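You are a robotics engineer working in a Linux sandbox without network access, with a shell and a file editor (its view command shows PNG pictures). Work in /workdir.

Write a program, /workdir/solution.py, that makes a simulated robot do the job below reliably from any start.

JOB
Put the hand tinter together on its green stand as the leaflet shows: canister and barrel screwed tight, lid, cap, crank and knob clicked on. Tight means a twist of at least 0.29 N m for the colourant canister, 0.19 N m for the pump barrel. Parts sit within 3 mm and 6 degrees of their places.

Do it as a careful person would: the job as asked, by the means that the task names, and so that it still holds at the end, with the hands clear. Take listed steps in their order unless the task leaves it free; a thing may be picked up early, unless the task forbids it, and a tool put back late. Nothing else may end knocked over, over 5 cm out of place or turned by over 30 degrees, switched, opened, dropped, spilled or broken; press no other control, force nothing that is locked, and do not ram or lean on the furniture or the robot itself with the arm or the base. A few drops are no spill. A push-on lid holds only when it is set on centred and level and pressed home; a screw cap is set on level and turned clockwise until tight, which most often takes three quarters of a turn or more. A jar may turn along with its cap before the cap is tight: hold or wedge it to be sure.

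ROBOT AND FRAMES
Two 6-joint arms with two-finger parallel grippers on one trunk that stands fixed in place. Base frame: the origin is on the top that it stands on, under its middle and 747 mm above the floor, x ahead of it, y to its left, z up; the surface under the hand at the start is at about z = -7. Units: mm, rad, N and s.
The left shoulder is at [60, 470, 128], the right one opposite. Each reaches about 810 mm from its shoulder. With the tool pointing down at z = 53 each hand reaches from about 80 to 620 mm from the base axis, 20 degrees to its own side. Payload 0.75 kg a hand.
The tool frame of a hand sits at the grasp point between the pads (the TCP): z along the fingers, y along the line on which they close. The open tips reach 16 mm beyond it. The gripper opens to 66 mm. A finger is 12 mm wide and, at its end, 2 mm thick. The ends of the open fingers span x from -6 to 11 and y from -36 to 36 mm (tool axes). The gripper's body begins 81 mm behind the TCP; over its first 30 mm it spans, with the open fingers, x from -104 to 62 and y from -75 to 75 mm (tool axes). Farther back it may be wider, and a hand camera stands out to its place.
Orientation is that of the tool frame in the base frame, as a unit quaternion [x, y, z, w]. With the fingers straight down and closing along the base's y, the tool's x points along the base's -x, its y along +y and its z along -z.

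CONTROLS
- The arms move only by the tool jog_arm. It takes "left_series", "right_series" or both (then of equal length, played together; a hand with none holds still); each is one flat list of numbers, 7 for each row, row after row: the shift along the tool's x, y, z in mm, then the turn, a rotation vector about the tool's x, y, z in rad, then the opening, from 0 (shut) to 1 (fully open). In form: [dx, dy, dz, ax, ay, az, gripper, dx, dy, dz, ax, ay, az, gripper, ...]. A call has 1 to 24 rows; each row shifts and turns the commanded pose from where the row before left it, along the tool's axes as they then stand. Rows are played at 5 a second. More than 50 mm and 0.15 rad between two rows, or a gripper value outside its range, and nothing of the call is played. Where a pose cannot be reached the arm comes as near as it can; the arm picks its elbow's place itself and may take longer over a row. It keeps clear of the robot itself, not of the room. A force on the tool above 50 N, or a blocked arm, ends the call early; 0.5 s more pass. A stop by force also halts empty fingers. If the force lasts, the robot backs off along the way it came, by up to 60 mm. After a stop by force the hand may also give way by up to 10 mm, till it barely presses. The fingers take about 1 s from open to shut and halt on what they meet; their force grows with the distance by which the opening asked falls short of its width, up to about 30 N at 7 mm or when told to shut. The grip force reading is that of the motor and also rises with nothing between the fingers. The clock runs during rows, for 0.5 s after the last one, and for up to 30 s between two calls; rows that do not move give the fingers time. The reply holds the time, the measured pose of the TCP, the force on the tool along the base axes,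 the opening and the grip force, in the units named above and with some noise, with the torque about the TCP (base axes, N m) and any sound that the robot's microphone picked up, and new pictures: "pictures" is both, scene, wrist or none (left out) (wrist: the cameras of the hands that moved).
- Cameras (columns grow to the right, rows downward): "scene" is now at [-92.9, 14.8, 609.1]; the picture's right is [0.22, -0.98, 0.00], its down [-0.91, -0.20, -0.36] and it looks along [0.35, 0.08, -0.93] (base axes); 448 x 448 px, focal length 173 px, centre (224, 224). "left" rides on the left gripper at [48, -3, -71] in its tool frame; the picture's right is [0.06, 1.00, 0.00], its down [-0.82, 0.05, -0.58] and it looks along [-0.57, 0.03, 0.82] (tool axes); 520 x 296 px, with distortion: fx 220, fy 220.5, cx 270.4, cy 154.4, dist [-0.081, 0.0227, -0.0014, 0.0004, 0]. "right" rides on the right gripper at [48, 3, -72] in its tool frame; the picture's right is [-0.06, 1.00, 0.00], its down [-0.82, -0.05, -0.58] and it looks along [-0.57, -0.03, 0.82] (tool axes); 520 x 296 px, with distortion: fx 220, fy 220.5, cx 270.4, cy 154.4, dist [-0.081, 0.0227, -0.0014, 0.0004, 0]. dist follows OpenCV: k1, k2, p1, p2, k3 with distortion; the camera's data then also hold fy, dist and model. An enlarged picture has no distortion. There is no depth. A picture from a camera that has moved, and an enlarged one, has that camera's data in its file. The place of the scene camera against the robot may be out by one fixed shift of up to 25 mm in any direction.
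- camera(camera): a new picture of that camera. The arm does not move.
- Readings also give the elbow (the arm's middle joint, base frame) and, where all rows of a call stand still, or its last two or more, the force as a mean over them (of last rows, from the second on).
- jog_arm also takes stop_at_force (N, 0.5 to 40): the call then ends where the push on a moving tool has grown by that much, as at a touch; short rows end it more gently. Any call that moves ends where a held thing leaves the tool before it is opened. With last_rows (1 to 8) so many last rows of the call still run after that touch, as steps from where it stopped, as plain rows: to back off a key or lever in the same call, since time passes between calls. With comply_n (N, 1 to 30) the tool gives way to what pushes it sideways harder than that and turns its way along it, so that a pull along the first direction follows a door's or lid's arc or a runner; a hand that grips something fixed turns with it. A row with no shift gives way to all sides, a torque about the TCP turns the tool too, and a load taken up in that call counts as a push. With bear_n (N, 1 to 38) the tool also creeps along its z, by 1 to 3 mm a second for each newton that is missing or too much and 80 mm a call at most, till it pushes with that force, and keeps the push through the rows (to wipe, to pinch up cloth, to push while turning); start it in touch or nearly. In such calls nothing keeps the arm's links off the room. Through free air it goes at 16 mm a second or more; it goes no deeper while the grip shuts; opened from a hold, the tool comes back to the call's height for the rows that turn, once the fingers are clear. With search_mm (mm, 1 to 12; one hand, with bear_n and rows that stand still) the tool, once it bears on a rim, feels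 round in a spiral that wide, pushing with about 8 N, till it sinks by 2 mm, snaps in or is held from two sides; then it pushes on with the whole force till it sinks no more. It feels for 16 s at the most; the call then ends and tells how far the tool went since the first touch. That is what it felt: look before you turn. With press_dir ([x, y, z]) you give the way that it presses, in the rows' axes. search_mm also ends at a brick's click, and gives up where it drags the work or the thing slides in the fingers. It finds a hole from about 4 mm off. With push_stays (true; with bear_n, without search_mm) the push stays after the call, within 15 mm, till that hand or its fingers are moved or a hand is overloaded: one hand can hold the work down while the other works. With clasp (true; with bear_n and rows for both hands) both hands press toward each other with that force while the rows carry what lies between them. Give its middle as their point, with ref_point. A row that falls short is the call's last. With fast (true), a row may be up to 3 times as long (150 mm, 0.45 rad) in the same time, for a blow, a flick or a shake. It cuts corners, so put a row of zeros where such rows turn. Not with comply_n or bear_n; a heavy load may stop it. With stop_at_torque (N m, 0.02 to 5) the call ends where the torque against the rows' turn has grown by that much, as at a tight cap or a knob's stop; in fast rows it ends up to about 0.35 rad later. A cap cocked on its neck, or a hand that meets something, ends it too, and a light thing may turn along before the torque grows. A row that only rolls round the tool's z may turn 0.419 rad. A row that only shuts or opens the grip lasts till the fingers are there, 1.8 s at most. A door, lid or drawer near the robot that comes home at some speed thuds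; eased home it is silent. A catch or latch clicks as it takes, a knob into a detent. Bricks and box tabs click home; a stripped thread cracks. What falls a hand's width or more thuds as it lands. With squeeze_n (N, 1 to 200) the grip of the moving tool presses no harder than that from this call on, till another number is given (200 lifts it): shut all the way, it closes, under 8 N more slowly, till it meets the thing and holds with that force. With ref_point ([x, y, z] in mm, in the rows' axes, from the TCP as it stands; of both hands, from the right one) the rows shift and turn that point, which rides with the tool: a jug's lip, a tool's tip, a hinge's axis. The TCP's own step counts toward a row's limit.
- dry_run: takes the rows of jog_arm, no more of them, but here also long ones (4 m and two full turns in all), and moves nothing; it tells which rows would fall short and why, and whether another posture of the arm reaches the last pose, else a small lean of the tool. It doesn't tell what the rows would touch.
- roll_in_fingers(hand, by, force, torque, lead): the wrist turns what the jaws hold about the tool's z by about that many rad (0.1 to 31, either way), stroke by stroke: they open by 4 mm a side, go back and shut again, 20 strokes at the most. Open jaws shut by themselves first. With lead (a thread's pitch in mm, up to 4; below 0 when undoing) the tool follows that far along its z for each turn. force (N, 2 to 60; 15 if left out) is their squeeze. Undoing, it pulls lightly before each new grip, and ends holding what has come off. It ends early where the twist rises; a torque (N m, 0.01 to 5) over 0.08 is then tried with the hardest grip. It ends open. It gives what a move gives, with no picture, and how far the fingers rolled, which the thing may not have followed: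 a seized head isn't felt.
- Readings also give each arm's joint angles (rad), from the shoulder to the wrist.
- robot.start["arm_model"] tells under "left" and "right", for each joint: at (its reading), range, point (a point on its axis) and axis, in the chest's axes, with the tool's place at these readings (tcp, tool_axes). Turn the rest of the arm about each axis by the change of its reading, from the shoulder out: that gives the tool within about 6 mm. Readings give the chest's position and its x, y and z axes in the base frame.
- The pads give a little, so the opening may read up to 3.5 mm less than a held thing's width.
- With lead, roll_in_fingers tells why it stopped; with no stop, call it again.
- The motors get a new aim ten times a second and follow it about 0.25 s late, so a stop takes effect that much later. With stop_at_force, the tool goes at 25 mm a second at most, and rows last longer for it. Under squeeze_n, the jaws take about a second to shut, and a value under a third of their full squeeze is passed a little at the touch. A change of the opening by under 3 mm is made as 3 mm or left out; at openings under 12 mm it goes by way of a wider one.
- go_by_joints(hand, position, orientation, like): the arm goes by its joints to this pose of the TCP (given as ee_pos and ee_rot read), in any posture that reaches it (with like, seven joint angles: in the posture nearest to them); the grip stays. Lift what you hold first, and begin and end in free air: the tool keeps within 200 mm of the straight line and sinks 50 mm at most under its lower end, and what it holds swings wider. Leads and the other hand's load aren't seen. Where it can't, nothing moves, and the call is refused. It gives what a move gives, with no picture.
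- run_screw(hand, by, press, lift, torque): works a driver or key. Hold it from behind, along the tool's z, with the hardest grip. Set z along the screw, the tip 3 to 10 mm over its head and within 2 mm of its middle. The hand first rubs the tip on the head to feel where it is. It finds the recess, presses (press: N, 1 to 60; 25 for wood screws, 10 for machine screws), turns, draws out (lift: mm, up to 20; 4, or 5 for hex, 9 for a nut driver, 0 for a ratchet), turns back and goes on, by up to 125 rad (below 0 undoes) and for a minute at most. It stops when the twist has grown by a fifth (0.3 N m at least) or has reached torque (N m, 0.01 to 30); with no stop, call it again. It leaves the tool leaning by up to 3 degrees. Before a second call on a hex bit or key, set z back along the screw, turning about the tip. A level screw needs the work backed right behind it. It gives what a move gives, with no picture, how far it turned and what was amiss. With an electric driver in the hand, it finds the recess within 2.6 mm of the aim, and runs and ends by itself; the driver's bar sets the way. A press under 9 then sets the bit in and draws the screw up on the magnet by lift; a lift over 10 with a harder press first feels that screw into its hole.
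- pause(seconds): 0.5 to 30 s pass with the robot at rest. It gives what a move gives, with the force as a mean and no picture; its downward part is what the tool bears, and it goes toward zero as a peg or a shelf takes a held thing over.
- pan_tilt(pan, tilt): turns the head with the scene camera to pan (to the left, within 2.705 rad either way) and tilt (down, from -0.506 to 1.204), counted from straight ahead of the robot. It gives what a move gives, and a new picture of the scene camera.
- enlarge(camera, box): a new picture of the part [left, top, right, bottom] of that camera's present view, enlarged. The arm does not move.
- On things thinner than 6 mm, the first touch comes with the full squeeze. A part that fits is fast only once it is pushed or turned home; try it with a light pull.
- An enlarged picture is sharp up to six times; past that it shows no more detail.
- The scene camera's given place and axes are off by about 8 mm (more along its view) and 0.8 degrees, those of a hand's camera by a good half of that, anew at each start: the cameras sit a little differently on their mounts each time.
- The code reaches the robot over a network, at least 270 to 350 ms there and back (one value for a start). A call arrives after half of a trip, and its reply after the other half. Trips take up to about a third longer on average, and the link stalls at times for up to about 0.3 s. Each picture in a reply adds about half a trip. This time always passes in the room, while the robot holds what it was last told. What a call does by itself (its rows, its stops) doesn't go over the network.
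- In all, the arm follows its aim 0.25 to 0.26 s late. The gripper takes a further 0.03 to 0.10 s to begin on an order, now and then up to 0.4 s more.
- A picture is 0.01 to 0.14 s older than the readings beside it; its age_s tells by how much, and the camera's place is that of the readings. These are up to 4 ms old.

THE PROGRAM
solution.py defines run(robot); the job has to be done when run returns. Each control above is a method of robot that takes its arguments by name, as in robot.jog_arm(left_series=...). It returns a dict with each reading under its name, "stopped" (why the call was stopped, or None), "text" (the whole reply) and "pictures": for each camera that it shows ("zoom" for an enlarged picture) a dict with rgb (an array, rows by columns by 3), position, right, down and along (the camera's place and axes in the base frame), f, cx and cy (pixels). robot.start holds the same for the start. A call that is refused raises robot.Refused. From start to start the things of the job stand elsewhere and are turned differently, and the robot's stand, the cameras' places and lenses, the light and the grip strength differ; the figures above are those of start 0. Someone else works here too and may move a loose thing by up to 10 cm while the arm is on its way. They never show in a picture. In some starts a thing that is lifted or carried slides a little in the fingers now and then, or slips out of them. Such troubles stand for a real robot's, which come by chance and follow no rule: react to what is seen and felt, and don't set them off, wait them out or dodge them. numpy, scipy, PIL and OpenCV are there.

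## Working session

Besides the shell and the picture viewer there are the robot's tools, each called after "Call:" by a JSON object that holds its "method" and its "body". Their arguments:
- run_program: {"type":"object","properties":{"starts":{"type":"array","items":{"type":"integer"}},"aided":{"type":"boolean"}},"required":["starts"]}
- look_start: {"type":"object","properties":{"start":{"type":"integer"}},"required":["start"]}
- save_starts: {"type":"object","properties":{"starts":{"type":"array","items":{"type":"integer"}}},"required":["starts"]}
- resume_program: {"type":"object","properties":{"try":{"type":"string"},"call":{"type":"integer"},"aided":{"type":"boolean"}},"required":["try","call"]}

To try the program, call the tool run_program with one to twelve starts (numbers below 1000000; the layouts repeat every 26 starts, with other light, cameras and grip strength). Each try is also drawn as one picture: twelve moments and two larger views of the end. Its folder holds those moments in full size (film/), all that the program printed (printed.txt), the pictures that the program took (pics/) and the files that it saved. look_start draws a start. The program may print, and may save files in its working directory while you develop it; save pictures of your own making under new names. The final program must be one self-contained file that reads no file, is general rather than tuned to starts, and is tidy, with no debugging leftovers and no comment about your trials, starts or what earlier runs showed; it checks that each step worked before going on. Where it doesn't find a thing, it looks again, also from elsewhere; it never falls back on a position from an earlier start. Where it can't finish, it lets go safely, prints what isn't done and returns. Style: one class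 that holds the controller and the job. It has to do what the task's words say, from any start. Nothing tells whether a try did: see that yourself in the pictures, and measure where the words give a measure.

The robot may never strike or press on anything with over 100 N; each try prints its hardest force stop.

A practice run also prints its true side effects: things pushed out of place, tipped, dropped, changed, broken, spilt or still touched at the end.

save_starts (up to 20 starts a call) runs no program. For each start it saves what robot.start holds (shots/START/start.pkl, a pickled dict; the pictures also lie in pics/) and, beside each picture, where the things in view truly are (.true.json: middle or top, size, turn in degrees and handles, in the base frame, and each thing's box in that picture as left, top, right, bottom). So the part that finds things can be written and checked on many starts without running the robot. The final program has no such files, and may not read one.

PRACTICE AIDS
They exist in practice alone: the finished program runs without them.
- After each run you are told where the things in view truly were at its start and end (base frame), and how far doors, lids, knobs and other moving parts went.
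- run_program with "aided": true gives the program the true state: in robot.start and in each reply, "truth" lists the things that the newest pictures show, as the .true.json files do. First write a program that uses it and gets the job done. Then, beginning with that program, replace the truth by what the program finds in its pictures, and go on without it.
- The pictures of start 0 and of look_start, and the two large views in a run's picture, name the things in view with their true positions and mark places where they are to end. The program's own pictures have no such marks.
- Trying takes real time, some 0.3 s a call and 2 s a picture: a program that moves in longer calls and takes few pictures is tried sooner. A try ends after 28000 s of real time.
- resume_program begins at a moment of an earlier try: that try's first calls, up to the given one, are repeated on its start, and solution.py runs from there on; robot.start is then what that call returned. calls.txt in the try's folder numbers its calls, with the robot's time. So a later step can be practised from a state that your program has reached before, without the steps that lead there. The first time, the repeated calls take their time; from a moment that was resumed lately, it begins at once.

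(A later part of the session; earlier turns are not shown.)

```bash
cd /workdir && cat parts/g_seeing.py parts/d_search.py
```

```text
    # ------------------------------------------------------------ seeing

    def shoot(self, camera, window):
        picture = self.robot.enlarge(camera=camera, box=[int(v) for v in window])['pictures']['zoom']
        return self.shot_of(camera, picture)

    def shot_of(self, camera, picture):
        shot = Record(camera=camera, picture=picture, given=given_pose(picture))
        if camera != 'scene':
            shot.q, shot.tool = joints_in(self.reading, camera), self.read_tool(camera)
            shot.fingers = fingers(self.reading[camera + '_width'])
        return shot

    def view_of(self, shot):
        camera, tool = true_poses(shot, self.errors)
        view = make_view(shot.picture, camera)
        view.shot, view.hidden_by = shot, [] if tool is None else [body(shot.fingers, tool)]
        return view

    def look_at(self, side, points):
        """A hand camera's view, enlarged as far as it still holds some points."""
        lens = Record(pose=self.tool(side) @ self.mount(side), **vars(HAND_LENS))
        pixels = np.clip(project(lens, points), 0, lens.size)
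        half = np.clip((np.ptp(pixels, axis=0) / lens.size).max(), 0.2, 1) * lens.size / 2
        middle = np.clip((pixels.min(0) + pixels.max(0)) / 2, half, lens.size - half)
        return self.view_of(self.shoot(side, np.r_[middle - half, middle + half]))

    def look(self, side, centre, radius):
        across = (self.tool(side) @ self.mount(side))[:3, :2].T
        return self.look_at(side, centre + 1.1 * radius * np.r_[across, -across])

    def shoot_table(self, wide=False):
        """A sharp picture from the head of the middle of the table, or of all of it."""
        lefts, tops = (range(0, 349, 87), (95, 182, 269)) if wide else ((50, 140, 230), (122, 212))
        tiles = [self.shoot('scene', (x, y, x + 100, y + 100)).picture for x in lefts for y in tops]
        return self.shot_of('scene', stitch(tiles))

    def vantages(self, side, target, distances, margin):
        """Free postures from which a hand's camera sees a point beyond the fingertips."""
        radial = np.arctan2(*(target - SHOULDER[side])[1::-1])
        attitudes = [(0, 0), (0, -20), *product(range(-70, 71, 35), (20, 35, 50))]
        heading, tilt, roll, far = np.array([(*a, r, d) for a in attitudes for r in range(-160, 161, 40)
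                                             for d in distances], float).T
        tools = pointing(radial + heading * DEG, tilt * DEG, roll * DEG)
        ahead = self.mount(side)[:3, 3] + far[:, None] * unit(np.array([-0.3, 0, 1]))
        tools[:, :3, 3] = target - np.einsum('nij,nj->ni', tools[:, :3, :3], ahead)
        depth, _ = cast(self.trunk, target, unit((tools @ self.mount(side))[:, :3, 3] - target))
        q = inverse(side, tools[depth > far])
        return q[self.room(side, q) > margin]

    def calibrate(self, side, free, evidence):
        """Measure an arm's errors by looking at the stand from postures that differ widely."""
        self.call_on(side)
        self.grip(side, WIDEST)
        target = apply(stand_pose(self.errors), middle_of(STAND))
        options = self.vantages(side, target, (250, 290) if side == 'left' else (280, 340, 400, 470), 24)
        options = options[(awkwardness(options) < 3) & (forward(side, options)[:, 2, 3] > 175)]
        visited, shots = [], []
        while len(options) and len(shots) < 8 and len(visited) < 14:
            novelty = np.min([norm((options - q) * (3, 3, 3, 1, 2, 1), axis=1) for q in visited] or [0], 0)
            visited.append(options[np.argmax(novelty - 0.25 * abs(options - self.joints(side)).max(1))])
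            try:
                self.travel(side, forward(side, visited[-1]))
            except Mishap:
                continue
            view = self.look(side, target, 110)
            fit = self.stand_in(view)
            if fit.support > 0.55 and fit.shown > 0.4:
                shots.append(view.shot)
                evidence.append((view.shot, STAND, fit.edges))
                self.adjust(free, evidence)
        if len(shots) < 4:
            raise Mishap(f'the {side} hand does not see the stand')
        for shot in shots[::2]:
            view = self.view_of(shot)
            fit = refine(view, view.hidden_by.pop(), [], [3, 3, 3, 0.01, 0.01, 0.01], 3)
            if fit.support > 0.4:
                evidence.append((shot, shot.fingers, fit.edges))
        self.adjust(free, evidence)

    def adjust(self, free, evidence):
        self.errors = adjusted(self.errors, free, evidence)
        self.mounted['stand'] = body(STAND, stand_pose(self.errors))
        self.table.height = stand_pose(self.errors)[2, 3]

    def stand_in(self, view):
        """Fit the stand in a view whose own pose may be some degrees off."""
        stand = stand_pose(self.errors)
        kind = resting_as(STAND_KIND, frame(stand[:3, :3]) @ turn(Z, np.arange(-8, 9, 4) * DEG))
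        pixel = project(view, apply(stand, middle_of(STAND)))
        poses = [stand, *guesses(view, kind, pixel, stand[2, 3], unmasked(view, 'green', [], self.table))]
        return max((refine(view, body(STAND, pose), [], [15, 15, 15, 0.06, 0.06, 0.06], 8) for pose in poses),
                   key=lambda fit: fit.support)

    def get_ready(self):
        """Find the stand and the furniture, calibrate the left arm, and find the parts."""
        for side in SIDES:
            self.glide(side, PARKED[side], 30)
        wide = [self.shot_of('scene', self.robot.pan_tilt(pan=pan, tilt=tilt)['pictures']['scene'])
                for pan, tilt in ((0.6, 0.85), (-0.7, 0.85), (0.0, 0.85), (0.0, 1.2))]
        for whole in (False, True):
            shot = self.shoot_table(whole)
            stand = best_of(sightings(self.view_of(shot), STAND_KIND, self.table, self.trunk, 25, most=3))
            if stand.rating > 0.6:
                break
        else:
            raise Mishap('the stand is not to be seen')
        evidence, free = [(shot, STAND, stand.edges)], np.r_[SLOTS['scene'], SLOTS['stand']]
        self.adjust(free, evidence)
        for side in SIDES:
            self.map_room(wide)
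            free = np.r_[SLOTS[side], free]
            with self.avoiding(body([box('', (-100, 700), (-400, 700), (0, 125))], np.eye(4))):
                self.calibrate(side, free, evidence)
        self.map_room(wide)
        self.survey(self.view_of(shot), self.to_do())

    def map_room(self, shots):
        """Note the leaflets in some wide views, the wall behind them, and the cloth and table in the last view."""
        self.table.rim, self.furniture = None, []
        views = [self.view_of(shot) for shot in shots]
        found = [fit for view in views for fit in leaflets(view, self.table, self.trunk)]
        while found:
            self.furniture.append(best_of(found))
            found = [fit for fit in found if norm(fit.place - self.furniture[-1].place) > 300]
        wall = max([600] + [apply(fit.pose, corners_of(LEAFLET))[:, 0].max() - 20 for fit in self.furniture])
        self.limits = [body(POLE_GUARD, np.eye(4)), body(WALL, shift(min(wall, 680), 0, 0))]
        self.furniture += heaps(views[-1], self.table.height)
        self.furniture += [body(ARM_PLATE, shift(*SHOULDER[side][:2], self.table.height)) for side in SIDES]
        self.table.rim = table_rim(views[-1], self.table.height, stand_pose(self.errors)[:3, 3])

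    def to_do(self):
        return [step.name for step in STEPS if step.name not in self.mounted]

    def racked(self, name):
        level = self.loose[name].level
        return name in RACK_PLACES and level is not None and abs(level - self.table.height - RACK_PLACES[name][2, 3]) < 1

    def note(self, name, fit):
        self.loose[name], self.last_seen[name] = fit, fit.place

    def survey(self, view, names):
        """Search a whole view for some parts. Where two fit the same spot, the better takes it."""
        for name in names:
            self.loose.pop(name, None)
        if set(names) & set(RACK_PLACES):
            self.find_rack(view)
        others = self.obstacles()
        found = [(name, fit) for name in names if name not in self.loose
                 for fit in sightings(view, KINDS[name], self.table, others, 2.5, most=9) if fit.rating > 0.55]
        for name, fit in sorted(found, key=lambda pair: -pair[1].rating):
            taken = (clearance(np.r_[fit.place, 0][None, None], self.obstacles())[0] < 1
                     or clearance(placed(fit.pose[None], skin(fit.solids)), self.fixed())[0] < -8)
            refuted = sum(other == name and norm(fit.place - place) < size_of(fit.solids) / 2
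                          for other, place in self.false_places)
            if name not in self.loose and not taken and fit.rating > 0.55 + 0.25 * refuted:
                self.note(name, fit)

    def find_rack(self, view):
        """Find the rack by what stands in it, and note those parts."""
        rods = [name for name in self.to_do() if name in RACK_PLACES]
        others = [b for b in self.obstacles() if not any(b.solids is s for s in (RACK, *map(SHAPES.get, rods)))]
        for names, kind in RACK_KINDS.items():
            rack = best_of(sightings(view, kind, self.table, others, 1, most=3) if set(names) <= set(rods) else [])
            if rack.rating > 0.65:
                rack.pose[2, 3] = self.table.height
                self.rack = [body(RACK, rack.pose)]
                for name in names:
                    rod = refine(view, body(RACKED[name].solids, rack.pose @ RACK_PLACES[name]), others + self.rack,
                                 [0.7, 0.7, 0.5, 0.005, 0.005, 0.001 if KINDS[name].is_round else 0.05], 2.5)
                    rod.solids, rod.level = SHAPES[name], self.table.height + RACK_PLACES[name][2, 3]
                    rod.place, rod.rating = apply(rod.pose, middle_of(rod.solids)), rack.rating
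                    if rod.support > 0.3:
                        self.note(name, rod)
                return

    def sight_again(self, view, name):
        """The best fit of a part near where it was seen before."""
        old, others = self.loose[name], self.obstacles(name)
        kind, doubt = (RACKED[name], 0.3) if self.racked(name) else (KINDS[name], 1.5)
        pose, lean = old.pose, 0.1
        if old.level is not None:
            pose, lean = shift(0, 0, old.level - self.table.height - self.sunk(name, pose)) @ pose, 0.01
        fits = [refine(view, body(kind.solids, shift(*4.5 * way) @ pose), others, [4, 4, doubt, lean, lean, 0.1], 4)
                for way in (0 * X, X, Y, -X, -Y)]
        fits = [rated(view, kind, fit, others, old.place) for fit in fits]
        if old.level is not None:
            pixel = project(view, apply(pose, middle_of([s for s in kind.solids if s.colour == kind.colour])))
            free = unmasked(view, kind.colour, self.fixed(), self.table)
            fits += [sighting(view, k, pixel, old.level, others, free, doubt, old.place)
                     for k in (kind, resting_as(kind, [shift(*-pose[:2, 3], -old.level) @ pose]))]
        fit = best_of(f for f in fits if f.rating and (not self.racked(name) or norm(f.place - old.place) < 15))
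        fit.solids, fit.level = SHAPES[name], old.level
        return fit

    def look_over(self, side, name, radius):
        """Look at a part from nearby, and bring it and what lies round it up to date."""
        view, missing = self.look(side, self.loose[name].place, radius), {}
        for other, old in list(self.loose.items()):
            if other == name or (norm(old.place - self.last_seen[name]) < 130 and not self.racked(other)
                                 and outline(view, old, self.obstacles(other)).shown > 0.7):
                fit = self.sight_again(view, other)
                if fit.rating > 0.55:
                    self.note(other, fit)
                else:
                    missing[other] = old
        if name in missing and self.racked(name):
            del self.loose[name], missing[name]
        self.survey(view, list(missing))
        if name in missing and name not in self.loose:
            self.false_places.append((name, missing.pop(name).place))
        self.loose = {**missing, **self.loose}

    def visible(self, camera, points):
        gaps = points - camera.pose[:3, 3]
        depth, _ = cast(self.fixed() + camera.hidden_by, camera.pose[:3, 3], unit(gaps))
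        seen = (depth > norm(gaps, axis=1) - 1) & in_picture(camera, project(camera, points), 25)
        return seen & (cKDTree(points[~seen]).query(points)[0] > 21)

    def peek(self, points, chance):
        """Bring a hand's camera over the likeliest of some points. Returns the hand and which points it sees."""
        near = cKDTree(points).query_ball_point(points, 60)
        best = np.argmax([chance[i].sum() for i in near])
        for side in SIDES:
            options = self.vantages(side, points[best], (220, 300), 24)
            if len(options):
                self.call_on(side)
                self.grip(side, WIDEST)
                tools = forward(side, self.random.permutation(options)[:25])
                cameras = [Record(pose=tool @ self.mount(side), hidden_by=[body(fingers(WIDEST), tool)],
                                  **vars(HAND_LENS)) for tool in tools]
                seen = [self.visible(c, points) & (norm(points - c.pose[:3, 3], axis=1) < 380) for c in cameras]
                pick = np.argmax([chance[s].sum() for s in seen])
                with suppress(Mishap):
                    self.travel(side, tools[pick])
                    return side, seen[pick]
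        return None, np.isin(np.arange(len(points)), near[best])

    def search(self, name):
        """Find a part again: from the head, then with the hands' cameras where the head cannot see."""
        for side in SIDES:
            self.park(side)
        for whole in (False, True):
            known, view = dict(self.loose), self.view_of(self.shoot_table(whole))
            self.survey(view, self.to_do())
            view.maps.clear()
            self.loose = {**self.loose, **known, **{n: fit for n, fit in self.loose.items() if fit.rating > 0.75}}
            if name in self.loose:
                return
        points = np.array([(x, y, self.table.height + 10) for x in range(-150, 650, 20) for y in range(-400, 700, 20)])
        points = points[[inset(self.table, p) > -10 for p in points]]
        points = points[clearance(np.c_[points, np.zeros(len(points))][:, None], self.fixed()) > 5]
        origin = self.last_seen.get(name, stand_pose(self.errors)[:3, 3])
        chance = np.where(self.visible(view, points), 0.15, 1) * np.exp(-norm((points - origin)[:, :2], axis=1) / 150)
        for _ in range(14):
            side, seen = self.peek(points, chance)
            if side:
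                view = self.view_of(self.shoot(side, (0, 0, *HAND_LENS.size)))
                self.survey(view, [n for n in self.to_do() if n not in self.loose])
            chance *= np.where(seen, 0.05, self.random.uniform(0.8, 1, len(points)))
            if name in self.loose:
                return
        self.false_places.clear()
        raise Mishap('it is not to be seen')


LOOK_ALIKE = [(('brass', 'yellow'), ('brass', 'yellow', 'wood', 'steel')), (('black',), ('green',)),
              (('grey', 'white'), ('grey', 'white', 'black', 'clear', 'steel')), (('red',), ('wood',))]


def ramp(value, low, high):
    return np.clip((value - low) / (high - low), 0, 1)


def paint(view, bodies, shade):
    """A picture of the bodies, each solid filled with shade(solid), the nearest on top."""
    canvas = np.zeros(view.size[::-1], np.uint8)
    eye = view.pose[:3, 3]
    order = sorted(((norm(apply(b.pose, s.middle) - eye), i, j) for i, b in enumerate(bodies)
                    for j, s in enumerate(b.solids)), reverse=True)
    for _, i, j in order:
        s = bodies[i].solids[j]
        world = apply(bodies[i].pose, s.corners)
        if ((world - eye) @ view.pose[:3, 2]).max() > 1:
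            flat = np.clip(project(view, world), -1e5, 1e5)
            cv2.fillConvexPoly(canvas, cv2.convexHull(np.int32(flat * 16)), shade(s), shift=4)
    return canvas


def colour_features(view):
    rgb = cv2.GaussianBlur(np.add(view.rgb, 4, dtype=np.float32), (0, 0), 0.8)
    warmth = np.float16(np.log((rgb[..., 0] + rgb[..., 1]) / 2 / rgb[..., 2]))
    tint = np.float16(np.log(rgb[..., 0] / rgb[..., 1]))
    hue, saturation, value = map(np.float16, np.moveaxis(cv2.cvtColor(rgb, cv2.COLOR_RGB2HSV, dst=rgb), 2, 0))
    wood = (saturation > 0.15) & (value > 50) & (abs(hue - 35) < 35)
    if wood.mean() < 0.05:
        wood = value > 0
    table = Record(**{k: float(np.median(a[wood])) for k, a in (('warmth', warmth), ('tint', tint), ('value', value))})
    return Record(hue=hue, saturation=saturation, bright=value / table.value, warmth=warmth, tint=tint, table=table)


def likeness(view, colour):
    """For each pixel, from 0 to 1: how much it looks like a colour rather than the table."""
    if 'features' not in view.maps:
        view.maps['features'] = colour_features(view)
    if colour not in view.maps:
        c = view.maps['features']

        def hue(middle, half):
            return ramp(abs((c.hue - middle + 180) % 360 - 180), half + 12, half)
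        warm = c.warmth / max(c.table.warmth, 0.2)
        view.maps[colour] = {
            'green': lambda: hue(140, 35) * ramp(c.saturation, 0.08, 0.2),
            'teal': lambda: hue(188, 18) * ramp(c.saturation, 0.25, 0.4),
            'blue': lambda: hue(220, 22) * ramp(c.saturation, 0.25, 0.45),
            'red': lambda: hue(0, 22) * ramp(c.tint - c.table.tint, 0.25, 0.5),
            'yellow': lambda: hue(48, 16) * ramp(c.warmth - c.table.warmth, 0.2, 0.5),
            'brass': lambda: hue(44, 16) * ramp(c.warmth - c.table.warmth, 0.2, 0.5),
            'black': lambda: ramp(c.bright, 0.55, 0.35) * ramp(c.saturation, 0.55, 0.35),
            'grey': lambda: ramp(warm, 0.5, 0.25) * ramp(c.saturation, 0.35, 0.25) * ramp(c.bright, 0.35, 0.5),
            'white': lambda: ramp(warm, 0.7, 0.4) * ramp(c.saturation, 0.35, 0.25) * ramp(c.bright, 0.6, 0.85),
        }[colour]()
    return view.maps[colour]


def part_of(view, low, high, scale):
    """The view of a rectangle of a picture, scaled. Its cut takes what an image has within its window."""
    size = np.maximum(np.int32((high - low) * scale), 2)
    first = np.int32(np.clip(low - 3 / scale, 0, view.size - 1))
    last = np.int32(np.clip(high + 3 / scale, first + 1, view.size))
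    warp = np.c_[np.eye(2) * scale, (first - low) * scale]

    def cut(image):
        image = cv2.GaussianBlur(image, (0, 0), 0.4 / scale) if scale < 0.8 else image
        return cv2.warpAffine(image, warp, tuple(size.tolist()), borderMode=cv2.BORDER_CONSTANT)
    return Record(pose=view.pose, f=view.f * scale, centre=(view.centre - low) * scale, size=size, cut=cut,
                  window=np.s_[first[1]:last[1], first[0]:last[0]])


def edge_field(image, floor):
    """Edges as two channels that agree where edges run the same way."""
    image = cv2.GaussianBlur(np.float32(image), (0, 0), 1.0)
    gx, gy = (np.atleast_3d(cv2.Sobel(image, cv2.CV_32F, *k)) / 8 for k in ((1, 0), (0, 1)))
    power = (gx * gx + gy * gy).sum(2)
    return np.dstack([(gx * gx - gy * gy).sum(2), 2 * (gx * gy).sum(2)]) / (power + floor ** 2)[..., None]


def on_level(view, pixels, height):
    """Where the rays through some pixels meet a level plane."""
    eye, rays = view.pose[:3, 3], rays_of(view, np.atleast_2d(pixels))
    return eye + rays * ((height - eye[2]) / np.minimum(rays[:, 2], -1e-3))[:, None]


def spots(view, colour, size, level, free):
    """The pixels at the middle of patches of a colour, about size mm across, clearest first."""
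    scale = pixels_per_mm(view, on_level(view, view.size / 2, level)[0])
    small = part_of(view, np.zeros(2), view.size, min(1.0, 8 / (size * scale)))
    width = size * scale * small.f / view.f
    patch = small.cut(likeness(view, colour) * free)
    merit = cv2.GaussianBlur(patch, (0, 0), 0.35 * width, borderType=cv2.BORDER_CONSTANT)
    merit -= 0.7 * cv2.GaussianBlur(patch, (0, 0), 1.2 * width, borderType=cv2.BORDER_CONSTANT)
    peaks = (merit == cv2.dilate(merit, np.ones((int(width) | 1,) * 2))) & (merit > 0.1)
    return np.argwhere(peaks)[np.argsort(-merit[peaks]), ::-1] * view.f / small.f


def guesses(view, kind, pixel, level, free, rounds=3):
    """The likeliest distinct poses of a thing that rests near a pixel."""
    span = 2 * norm(corners_of(kind.solids) - middle_of(kind.solids), axis=1).max()
    scale = pixels_per_mm(view, on_level(view, pixel, level + kind.patch / 2)[0])
    small = part_of(view, pixel - 1.25 * span * scale, pixel + 1.25 * span * scale,
                    min(1.5, max(50 / span, 14 / kind.patch) / scale))
    unhidden, like, tone = (image[small.window] for image in (free, likeness(view, kind.colour), view.tone))
    field = np.dstack([small.cut((2 * like - 1) * unhidden),
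                       edge_field(small.cut(tone), 2.0) * cv2.erode(small.cut(unhidden), np.ones((5, 5)))[..., None]])
    key = middle_of([s for s in kind.solids if s.colour == kind.colour])
    found = []
    for rest in kind.rests:
        pose = shift(0, 0, level) @ rest
        height = apply(pose, key)[2]
        pose = shift(*on_level(view, pixel, height)[0] - apply(pose, key)) @ pose
        labels = paint(small, [body(kind.solids, pose)], lambda s: 200 if s.colour == kind.colour else 100)
        x, y, w, h = cv2.boundingRect(cv2.dilate(labels, np.ones((7, 7))))
        labels = labels[y:y + h, x:x + w]
        if labels.max(initial=0) < 200 or labels.min() == 200:
            continue
        edges = edge_field(labels, 15.0)
        template = np.dstack([(labels == 200) / (labels == 200).sum(), 1.5 * edges / (norm(edges, axis=2).sum() + 1e-6)])
        _, merit, _, corner = cv2.minMaxLoc(cv2.matchTemplate(field, np.float32(template), cv2.TM_CCORR))
        place = on_level(view, pixel + (np.array(corner) - (x, y)) * view.f / small.f, height)[0]
        found.append((merit, shift(*place - apply(pose, key)) @ pose))
    distinct = []
    for _, pose in sorted(found, key=lambda g: -g[0]):
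        if len(distinct) < 3 and all(angle_between(pose, other) > 25 * DEG for other in distinct):
            distinct.append(pose)
    better = project(view, apply(distinct[0], key)) if distinct else pixel
    if rounds > 1 and norm(better - pixel) > 0.025 * view.f and in_picture(view, better):
        return guesses(view, kind, better, level, free, rounds - 1)
    return distinct


def unmasked(view, colour, others, table):
    """For each pixel: 0 beyond the table and where a known thing might be mistaken for the colour, else 1."""
    alike = next((group for group in LOOK_ALIKE if colour in group[0]), ((), ()))[1]
    masks = [body([s for s in b.solids if s.colour in (colour, *alike, 'teal') or b.solids is LEAFLET], b.pose)
             for b in others]
    mask = paint(view, masks + view.hidden_by, lambda s: 1)
    if table.rim is not None:
        grid = np.stack(np.meshgrid(*np.linspace(0, view.size, 60).T), -1).reshape(-1, 2)
        beyond = [inset(table, point) < -30 for point in on_level(view, grid, min(table.height + 20, view.pose[2, 3] - 5))]
        mask |= cv2.resize(np.uint8(beyond).reshape(60, 60), view.size.tolist())
    return np.float32(cv2.dilate(mask, np.ones((5, 5))) == 0) * (view.rgb.max(2) > 0)


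def contrast(view, thing, colour, others):
    """How much more the thing has its colour than what lies round it."""
    flat = project(view, apply(thing.pose, corners_of([s for s in thing.solids if s.colour == colour])))
    margin = 0.2 * np.ptp(flat, axis=0).mean()
    grid = np.meshgrid(*np.linspace(flat.min(0) - margin, flat.max(0) + margin, 28).T)
    pixels = np.stack(grid, -1).reshape(-1, 2)
    pixels = pixels[in_picture(view, pixels)]
    eye, rays = view.pose[:3, 3], rays_of(view, pixels)
    depth, own = cast([opaque(thing)], eye, rays)
    other, _ = cast([*map(opaque, others), *view.hidden_by], eye, rays)
    like = np.float32(likeness(view, colour)[tuple(np.int32(pixels + 0.5).T[::-1])])
    first = cast([thing], eye, rays)[1]
    through, direct, outside = (like[where].sum() / (where.sum() + 5) for where in (
        (own == colour) & (depth < other + 3), (first == colour) & (depth < other + 3), (first == '') & np.isinf(other)))
    return max(through, direct) - outside


def rated(view, kind, fit, others, expected=None):
    """The fit, with its middle and a rating that is near 1 where the thing truly is.

    Near the place where it is expected its colour counts less. Upside down is less likely.
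    """
    fit.place = apply(fit.pose, middle_of(fit.solids))
    needed = (-0.3, 0.4) if expected is not None and norm(fit.place - expected) < 25 else (0, 0.65)
    fit.rating = ((fit.support + fit.all_round) / 2 / kind.usual * ramp(contrast(view, fit, kind.colour, others), *needed)
                  * ramp(fit.shown, 0.1, 0.5) * (0.88 if fit.pose[2, 2] < -0.9 else 1))
    return fit


def best_of(fits):
    return max(fits, key=lambda fit: fit.rating * (1 + fit.shown), default=Record(rating=0.0, shown=0.0))


def sighting(view, kind, pixel, level, others, free, doubt, expected=None):
    """The best fit of a thing that rests near a pixel, on a level known within doubt."""
    fits = []
    for pose in guesses(view, kind, pixel, level, free):
        reach = max(3.5, 0.1 * kind.patch, 3 / pixels_per_mm(view, pose[:3, 3]))
        spin = 0.001 if kind.is_round and abs(pose[2, 2]) > 0.99 else 0.15
        fit = refine(view, body(kind.solids, pose), others, [8 + doubt, 8 + doubt, doubt, 0.01, 0.01, spin], reach)
        fit.level = level
        fits.append(rated(view, kind, fit, others, expected))
    return best_of(fits)


def levels_at(view, pixel, table, others):
    """The heights on which a thing at a pixel may rest: the table, or a flat top that is seen there."""
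    eye, ray = view.pose[:3, 3], rays_of(view, pixel[None])
    depth, _ = cast([b for b in others if b.solids is STAND or b.solids is RACK], eye, ray)
    height = eye[2] + ray[0, 2] * depth[0] - table
    return [table] + [table + top for top in (6, 20, DECK) if abs(height - top) < 6]


def sightings(view, kind, table, others, doubt, most):
    """The fits of a thing at the clearest patches of its colour on the table."""
    free = unmasked(view, kind.colour, others, table)
    pixels = [pixel for pixel in spots(view, kind.colour, kind.patch, table.height, free)
              if table.rim is None or inset(table, on_level(view, pixel, table.height + 20)[0]) > -25]
    return [sighting(view, kind, pixel, level, others, free, doubt)
            for pixel in pixels[:most] for level in levels_at(view, pixel, table.height, others)]


def inset(table, point):
    """How far a point lies inside the table's rim."""
    return cv2.pointPolygonTest(table.rim, (float(point[0]), float(point[1])), True)


def table_rim(view, height, near):
    """The outline of the table: the patch that has the colour of the ground round a point."""
    c = colour_features(view)
    ring = near * (1, 1, 0) + turned('', (150, height), (200, height + 1)).corners
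    at = tuple(np.int32(np.clip(project(view, ring), 0, view.size - 1)).T[::-1])
    warmth, tint, bright = (np.median(a[at]) for a in (c.warmth, c.tint, c.bright))
    mask = (abs(c.warmth - warmth) < 0.06 + 0.2 * warmth) & (abs(c.tint - tint) < 0.1) & (c.bright > 0.5 * bright)
    _, labels = cv2.connectedComponents(cv2.morphologyEx(np.uint8(mask), cv2.MORPH_OPEN, np.ones((5, 5))))
    pixels = np.argwhere(labels == np.bincount(labels[at], labels[at] > 0).argmax())[:, ::-1]
    return cv2.convexHull(np.float32(np.clip(on_level(view, pixels, height)[:, :2], -900, 900)))


def patches(view, colour, least):
    """The outlines of the patches of a colour that cover at least so many pixels."""
    mask = cv2.morphologyEx(np.uint8(likeness(view, colour) > 0.5), cv2.MORPH_CLOSE, np.ones((5, 5)))
    rings = cv2.findContours(mask, cv2.RETR_EXTERNAL, cv2.CHAIN_APPROX_SIMPLE)[0]
    return [ring for ring in rings if cv2.contourArea(ring) > least]


def leaflets(view, table, others):
    """The leaflets in a wide view. Their print is painted over, so that only their rims count."""
    rgb = cv2.fillPoly(view.rgb.copy(), patches(view, 'white', 400), (255, 255, 255))
    blank = make_view(dict(rgb=rgb, f=view.f, cx=view.centre[0] + 0.5, cy=view.centre[1] + 0.5), view.pose)
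    return [fit for fit in sightings(blank, LEAFLET_KIND, table, others, 8, most=6)
            if fit.rating > 0.4 and abs(fit.place[:2]).max() < 850]


def heaps(view, table):
    """Bodies that enclose the heaps of cloth in a wide view."""
    rims = [on_level(view, cv2.convexHull(ring)[:, 0], table) for ring in patches(view, 'teal', 300)]
    rims = [rim for rim in rims if np.ptp(rim, axis=0).max() < 600]
    nearer = [rim + (view.pose[:3, 3] - rim) * 40 / (view.pose[2, 3] - table) for rim in rims]
    return [body([solid('teal', np.vstack([rim, top, (top + top.mean(0)) / 2 + 75 * Z]))], np.eye(4))
            for rim, top in zip(rims, nearer)]
```

```bash
cd /workdir && sed -n 228,275p parts/h_job.py; cat parts/f_control.py
```

```text
        stand = stand_pose(self.errors)
        solids = [s for name in step.on for s in moved(self.mounted[name].solids, inv(stand) @ self.mounted[name].pose)]
        others = others + [b for name, b in self.mounted.items() if name not in step.on]
        fit = refine(view, body(solids, stand), others, [2, 2, 1.5, 0.002, 0.002, 0.002], 3)
        self.bias = (fit.pose @ shift(step.x, 0, step.rest) - stand @ shift(step.x, 0, step.rest))[:3, 3]
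        if fit.support < 0.4:
            self.bias = np.zeros(3)
        return fit

    def insert(self, step):
        """Set the part in the left hand on its place, and let go."""
        load = self.hands['left'].load
        for _ in range(3):
            self.travel('left', self.on_stand(step.x, step.entry + HOVER) @ inv(load.pose))
            view = self.look_at_column(step, step.entry + HOVER)
            self.check_load('left', view)
            self.check_base(step, view, [body(load.solids, self.tool('left') @ load.pose)])
            start, end = (self.on_stand(step.x, height) @ inv(load.pose) for height in (step.entry + 5, step.rest))
            self.check_way(start, end)
            self.come_down('left', start)
            if self.feel_in(step):
                self.let_go('left')
                return
            self.glide('left', shift(0, 0, HOVER - 5) @ start, 5)
        raise Mishap('it does not go in')

    def feel_in(self, step):
        """Lower the load on its place. Where it stands on a rim, lift it and try the next likeliest spot.

        Tells whether it may be let go: it is caught, or else so far down that it cannot fall off.
        """
        grid = np.mgrid[-4:4.1:0.25, -4:4.1:0.25, :1].reshape(3, -1).T
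        chance = 1 / (1 + (norm(grid, axis=1) / 2) ** 2)
        entry, caught = self.on_stand(step.x, step.entry)[:3, 3], self.on_stand(step.x, step.caught)[2, 3]
        reached, depth = entry[2], step.caught - 5 if step.name in STIFF else step.rest - 2
        for count in range(6):
            aim, foot = grid[chance.argmax()], self.hands['left'].load.pose[:3, 3]
            self.take_aim('left', foot, np.r_[entry[:2], reached] + aim, free=reached > entry[2] - 2.5)
            tried = apply(self.tool('left'), foot) - entry
            reached = self.lower('left', shift(*aim) @ self.on_stand(step.x, depth), caught, rocks=3)
            if step.name in STIFF:
                reached = self.drive(step, caught)
            if reached < caught or self.clicked or (count == 5 and reached < entry[2] - 20):
                return True
            chance *= 1 - 0.9 * np.exp(-(norm((grid - tried)[:, :2], axis=1) / 1.1) ** 4)
            self.rock('left', -POISE)
        return False


# ---------------------------------------------------------------- calibration

# What is measured at each start: for each arm six joint offsets and six errors of its camera's
# mount, six errors of the scene camera, and the stand's x, y, z and heading.
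SLOTS = {'left': np.arange(12), 'right': np.arange(12, 24), 'scene': np.arange(24, 30), 'stand': np.arange(30, 34)}
ARM_DOUBT = np.r_[np.array([1, 0.6, 0.6, 2, 2, 2.5]) * DEG, 4, 4, 4, [0.5 * DEG] * 3]
DOUBT = np.r_[ARM_DOUBT, ARM_DOUBT, 15, 15, 15, [0.8 * DEG] * 3, 1e3, 1e3, 5, 10]
NOMINAL = np.r_[np.zeros(32), -5, 0]


def true_poses(shot, errors):
    """Where the camera, and the tool that it rides on, were for a picture."""
    own = errors[SLOTS[shot.camera]]
    camera = shot.given @ twist(own[-6:])
    if shot.camera == 'scene':
        return camera, None
    correction = forward(shot.camera, shot.q + own[:6]) @ inv(forward(shot.camera, shot.q))
    return correction @ camera, correction @ shot.tool


def stand_pose(errors):
    x, y, z, heading = errors[SLOTS['stand']]
    return shift(x, y, z) @ turn(Z, heading)


def adjusted(errors, free, evidence):
    """The errors that best explain the edges seen of the stand and the fingers."""
    def misfit(values):
        trial = errors.copy()
        trial[free] = values
        parts = [((trial - NOMINAL) / DOUBT)[free]]
        for shot, solids, edges in evidence:
            camera, tool = true_poses(shot, trial)
            world = apply(stand_pose(trial) if solids is STAND else tool, edges.points)
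            pixels = project(Record(pose=camera, f=edges.f, centre=edges.centre), world)
            error = ((pixels - edges.targets) * edges.normals).sum(1) / 0.6
            parts.append(error / (1 + (error / 2) ** 2) ** 0.25 * np.sqrt(edges.weight * min(1, 40 / len(error))))
        return np.concatenate(parts)
    result = errors.copy()
    result[free] = least_squares(misfit, errors[free], x_scale='jac', ftol=1e-5).x
    return result


# ---------------------------------------------------------------- the controller and the job

NEAR, FAR, HOVER = 50.0, 110.0, 24.0  # from where the hand looks before it grips, and before it inserts
POISE = 4.5  # from where it takes aim
SOFT_SQUEEZE, FULL_SQUEEZE = 3, 200
TURNS, LEAD = 6 * np.pi, 1 / np.pi  # both threads: three turns of 2 mm
SCREW_GRIPS = {'canister': (56, 85, 20), 'barrel': (30, 80, FULL_SQUEEZE)}  # width, height of the tips, squeeze
ATTEMPTS = 8
DEAD_BAND = np.array([1, 1.2, 1.2, 1.5, 1.5, 6]) / 1000
STEERING = np.array([3, 3, 3, 0.03, 0.03, 0.03])
BUMP = 22.0


class Mishap(Exception):
    """Something went wrong that another attempt may put right."""


class Assembler:
    """Drives both arms. The left one assembles; the right one brings what is beyond its reach."""

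    def __init__(self, robot):
        self.robot, self.reading = robot, robot.start
        self.troubles = (Mishap, robot.Refused, ValueError, LookupError, cv2.error)
        self.errors, self.bias = NOMINAL.copy(), np.zeros(3)
        self.hands = {}
        for side in SIDES:
            q = joints_in(self.reading, side)
            self.hands[side] = Record(command=q - lag(q, 0), sag=np.zeros(6), drag=np.zeros(6),
                                      mount=inv(forward(side, q)) @ given_pose(robot.start['pictures'][side]),
                                      opening=WIDEST, load=None)
        self.table = Record(height=NOMINAL[32], rim=None)
        self.trunk = [body(POLE, np.eye(4))] + [body(ARM_FOOT, shift(*SHOULDER[side][:2], 0)) for side in SIDES]
        self.furniture, self.limits, self.rack, self.loose, self.mounted = [], [], [], {}, {}
        self.last_seen, self.false_places, self.bad_grasps = {}, [], []
        self.clicked = self.brought = self.in_vain = False
        self.random = np.random.default_rng(0)

    # ------------------------------------------------------------ state

    def joints(self, side):
        return joints_in(self.reading, side) + self.offsets(side)

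    def offsets(self, side):
        return self.errors[SLOTS[side][:6]]

    def read_tool(self, side):
        return frame(forward(side, joints_in(self.reading, side))[:3, :3], self.reading[side + '_ee_pos'])

    def tool(self, side):
        read = forward(side, joints_in(self.reading, side))
        return forward(side, self.joints(side)) @ inv(read) @ self.read_tool(side)

    def mount(self, side):
        return self.hands[side].mount @ twist(self.errors[SLOTS[side][6:]])

    def foot_height(self, side):
        return (self.tool(side) @ self.hands[side].load.pose)[2, 3]

    def on_stand(self, x, height):
        return shift(*self.bias) @ stand_pose(self.errors) @ shift(x, 0, height)

    def fixed(self):
        return [*self.trunk, *self.furniture, *self.rack, *self.mounted.values()]

    def obstacles(self, but=None):
        return self.fixed() + [part for name, part in self.loose.items() if name != but]

    def reaches(self, side, q):
        return np.all((q - self.offsets(side) > JOINT_LOW) & (q - self.offsets(side) < JOINT_HIGH), -1)

    def room(self, side, q, opening=None, but=None):
        """For each posture, the least gap between the arm with its load and anything else."""
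        hand = self.hands[side]
        at_tool = hand_balls(self.reading[side + '_width'] if opening is None else opening)
        if hand.load:
            at_tool = np.vstack([at_tool, placed(hand.load.pose, skin(hand.load.solids))])
        gaps, valid = np.full(len(q), -np.inf), self.reaches(side, q)
        balls = arm_balls(side, q[valid], at_tool)
        above = (balls[..., 2] - balls[..., 3]).min(-1) - self.table.height
        gaps[valid] = np.minimum(clearance(balls, self.obstacles(but) + self.limits), above)
        return gaps

    # ------------------------------------------------------------ motion

    def take_in(self, side, reading):
        """Keep the reply to a move. Tells whether a stop that was asked for came."""
        hand, self.reading, stopped = self.hands[side], reading, reading['stopped'] or ''
        self.clicked |= bool(re.search('heard:.*(snap|click)', reading['text']))
        if stopped or 'short by' in reading['text']:
            hand.command = None
        if hand.load and ('left the tool' in stopped or reading[side + '_width'] < hand.load.width / 2):
            self.last_seen[hand.load.name], hand.load = self.tool(side)[:3, 3], None
            raise Mishap('it slipped out of the fingers')
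        if 'passed its limit' in stopped or 'blocked' in stopped:
            raise Mishap('the hand met something')
        return bool(stopped)

    def jog(self, side, rows, **options):
        """Play rows of six numbers. Tells whether a stop that was asked for came."""
        series = np.c_[rows, np.full(len(rows), self.hands[side].opening / WIDEST)]
        calls = [{side + '_series': series[first:first + 24].ravel().tolist()} for first in range(0, len(series), 24)]
        return any(self.take_in(side, self.robot.jog_arm(**call, **options)) for call in calls)

    def command_for(self, side, q, way):
        """The command that brings the joints to a posture when they come the given way."""
        hand = self.hands[side]
        return q - self.offsets(side) - lag(q, way) - hand.sag + way * hand.drag

    def anchor(self, side):
        """Rows count from the commanded pose. Where a stop has left that unknown, command a known one."""
        hand = self.hands[side]
        if hand.command is None:
            command = self.command_for(side, self.joints(side), 0)
            pose = forward(side, command)
            try:
                self.take_in(side, self.robot.go_by_joints(
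                    hand=side, position=pose[:3, 3].tolist(), like=np.insert(command * JOINT_SIGN[side], 2, 0).tolist(),
                    orientation=Rotation.from_matrix(pose[:3, :3]).as_quat().tolist()))
            except self.robot.Refused:
                command = joints_in(self.reading, side)
            hand.command = command

    def follow(self, side, path, free=False, **options):
        """Move through some postures, commanding each joint ahead by what it will lag.

        A move that ends in free air teaches how far that was off.
        """
        hand = self.hands[side]
        if np.isnan(path).any():
            raise Mishap('a pose is out of reach')
        self.anchor(side)
        start = last = self.joints(side)
        way, poses = np.zeros(6), [forward(side, hand.command)]
        for q in path:
            moves = abs(q - last) > DEAD_BAND
            way, last = np.where(moves, np.sign(q - last), way), np.where(moves, q, last)
            hand.command = self.command_for(side, last, way)
            poses.extend(between(poses[-1], forward(side, hand.command), 45, 0.145))
        stopped = self.jog(side, [untwist(inv(a) @ b) for a, b in zip(poses, poses[1:])], **options)
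        if free and hand.command is not None:
            q = self.joints(side)
            way = np.where(way, way, np.sign(q - start) * (abs(q - start) > 2 * DEAD_BAND))
            surprise = np.clip(self.command_for(side, q, way) - hand.command, -0.015, 0.015) * abs(way)
            hand.sag = np.clip(hand.sag + 0.45 * surprise, -0.035, 0.035)
            hand.drag = np.clip(hand.drag - 0.15 * way * surprise, -0.003, 0.008)
        return stopped

    def glide(self, side, goal, step=10.0, **options):
        """Move the tool along a straight line."""
        return self.follow(side, inverse(side, between(self.tool(side), goal, step)), **options)

    def come_down(self, side, goal, **options):
        """Come to a pose from above, in ever shorter moves."""
        return any(self.glide(side, shift(0, 0, above) @ goal, 4, free=True, **options) for above in (12, 5, 0))

    def rock(self, side, drop):
        """Lower the hand by the shoulder alone, so that it keeps to one arc however the joints stick."""
        step = np.eye(6)[1] * drop / norm((self.tool(side)[:3, 3] - SHOULDER[side])[:2])
        self.follow(side, self.joints(side) + np.outer((0.5, 1), step))

    def relax(self, side):
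        self.follow(side, self.joints(side)[None])

    def take_aim(self, side, foot, target, free):
        """Hover with a point of the tool's frame where rocking will lower it exactly on a target."""
        for count in range(9 if free else 2):
            q, gap = self.joints(side), target - apply(self.tool(side), foot)
            rates = np.array([1e3 * apply(forward(side, q + d) - forward(side, q), foot) for d in 1e-3 * np.eye(6)])
            if norm(gap - rates[1] * gap[2] / rates[1, 2]) < 0.45 + 0.05 * count:
                return
            joints = max(([1, 3, 4], [1, 0, 4], [1, 0, 3]),
                         key=lambda j: abs(np.linalg.det(rates[j])) * (0.4 if 0 in j else 1))
            change = np.linalg.solve(rates[joints].T, gap)
            change[0] += POISE / rates[1, 2]
            change[0] *= abs(change[0] * rates[1, 2]) > 1.8
            q[joints] += np.clip(change, -0.04, 0.04)
            self.follow(side, q[None], free)

    def leg(self, side, start, end, step):
        """Postures on the straight way between two, with the tool's steps about so long."""
        tools = forward(side, np.linspace(start, end, 9))
        length = max(norm(np.diff(tools[:, :3, 3], axis=0), axis=1).max(),
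                     250 * max(map(angle_between, tools, tools[1:]))) * 8
        return np.linspace(start, end, int(length / step) + 2)

    def route(self, side, end):
        """The corners of a free way to a posture."""
        start = self.joints(side)
        margin = 1e-3 + np.zeros(6)
        start = np.clip(start, JOINT_LOW + self.offsets(side) + margin, JOINT_HIGH + self.offsets(side) - margin)
        first, last = self.room(side, np.array([start, end]))
        if last < -2:
            raise Mishap('there is no room for the hand')

        def raised(q, height):
            tool = forward(side, q)
            inward = unit((SHOULDER[side] - tool[:3, 3]) * (1, 1, 0))
            options = inverse(side, np.array([shift(*height * Z + back * inward) @ tool for back in (0, 40, 90)]))
            return list(options[self.reaches(side, options)][:1])

        def detours():
            yield []
            rise = forward(side, end)[2, 3] - forward(side, start)[2, 3]
            for extra in (0, 50, 110, 180):
                yield raised((start + end) / 2, abs(rise) / 2 + extra + 20)
                yield raised(start, max(rise, 0) + extra) + raised(end, max(-rise, 0) + extra)
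            for out, up in product((290, 210), (0, 60, 150)):
                tucked = inverse(side, shift(*SHOULDER[side] + (out, 0, 200)) @ pointing(0))
                yield (raised(start, up) + [np.r_[q[0], tucked[1:5], q[5]] for q in (start, end)] + raised(end, up))
            for _ in range(150):
                share, (up, over, down) = self.random.random(6), self.random.random(3) * (150, 250, 150)
                middle = start + (end - start) * share + self.random.normal(0, 0.25, 6)
                yield raised(start, up) + raised(middle, over) + raised(end, down)

        best = (-np.inf, None)
        for count, corners in enumerate(detours()):
            corners = [start, *corners, end]
            path = np.vstack([self.leg(side, a, b, 12)[1:] for a, b in zip(corners, corners[1:])])
            gone = 12 * np.arange(len(path))
            wanted = np.minimum(np.minimum(first + 0.1 * gone, last + 0.1 * gone[::-1]) - 1, 22)
            spare = ((self.room(side, path) - wanted) / np.maximum(wanted, 4)).min()
            best = max(best, (spare, corners), key=lambda b: b[0])
            if best[0] > -0.01 * min(count, 60):
                return best[1]
        raise Mishap('there is no free way')

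    def travel(self, side, goal):
        """Move through free air to a tool pose."""
        corners = self.route(side, inverse(side, goal))
        for start, end in zip(corners, corners[1:]):
            if abs(end - start).max() > 0.003:
                shares = np.linspace(0, 1, len(self.leg(side, start, end, 24)) + 1)[1:, None]
                self.follow(side, start + (end - start) * (shares - np.sin(2 * np.pi * shares) / 16))
        if norm(self.tool(side)[:3, 3] - goal[:3, 3]) > 25:
            raise Mishap('the arm fell short')

    def grip(self, side, opening, **options):
        self.hands[side].opening = opening
        self.jog(side, np.zeros((1, 6)), **options)

    def bear(self, side, force, rows, goal):
        """Press straight down with a force, for the time of some rows.

        The push bends the arm aside, so the rows steer the tool back over a goal and to its attitude.
        """
        tool = self.tool(side)
        gap = np.clip(untwist(inv(tool) @ shift(0, 0, (tool - goal)[2, 3]) @ goal), -STEERING, STEERING)
        self.jog(side, np.r_[np.tile(gap / 3, (3, 1)), np.zeros((rows - 3, 6))],
                 bear_n=force, press_dir=(-tool[2, :3]).tolist())
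        self.hands[side].command = None

    def allows(self, side, goal):
        """Whether the robot lets the hand come so near to its own body."""
        self.anchor(side)
        command = self.command_for(side, inverse(side, goal), 0)
        row = untwist(inv(forward(side, self.hands[side].command)) @ shift(0, 0, -5) @ forward(side, command))
        text = self.robot.dry_run(**{side + '_series': [*row.tolist(), 1]})['text']
        return not ('body' in text and 'no clear posture' in text)

    def withdraw(self, side):
        """Draw the hand back along its fingers or upward, whichever has more room."""
        tool = self.tool(side)
        goals = [goal for d in (NEAR, NEAR / 2) for goal in (tool @ shift(0, 0, -d), shift(0, 0, d) @ tool)]
        rooms = [min(self.room(side, inverse(side, between(tool, goal, 6))).min(), 0) for goal in goals]
        if np.isfinite(max(rooms)):
            self.glide(side, goals[np.argmax(rooms)], 8)

    def park(self, side):
        if norm(self.tool(side)[:3, 3] - PARKED[side][:3, 3]) > 60:
            self.travel(side, PARKED[side])

    def call_on(self, side):
        """Clear the other arm away."""
        self.park(SIDES[side == 'left'])
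```

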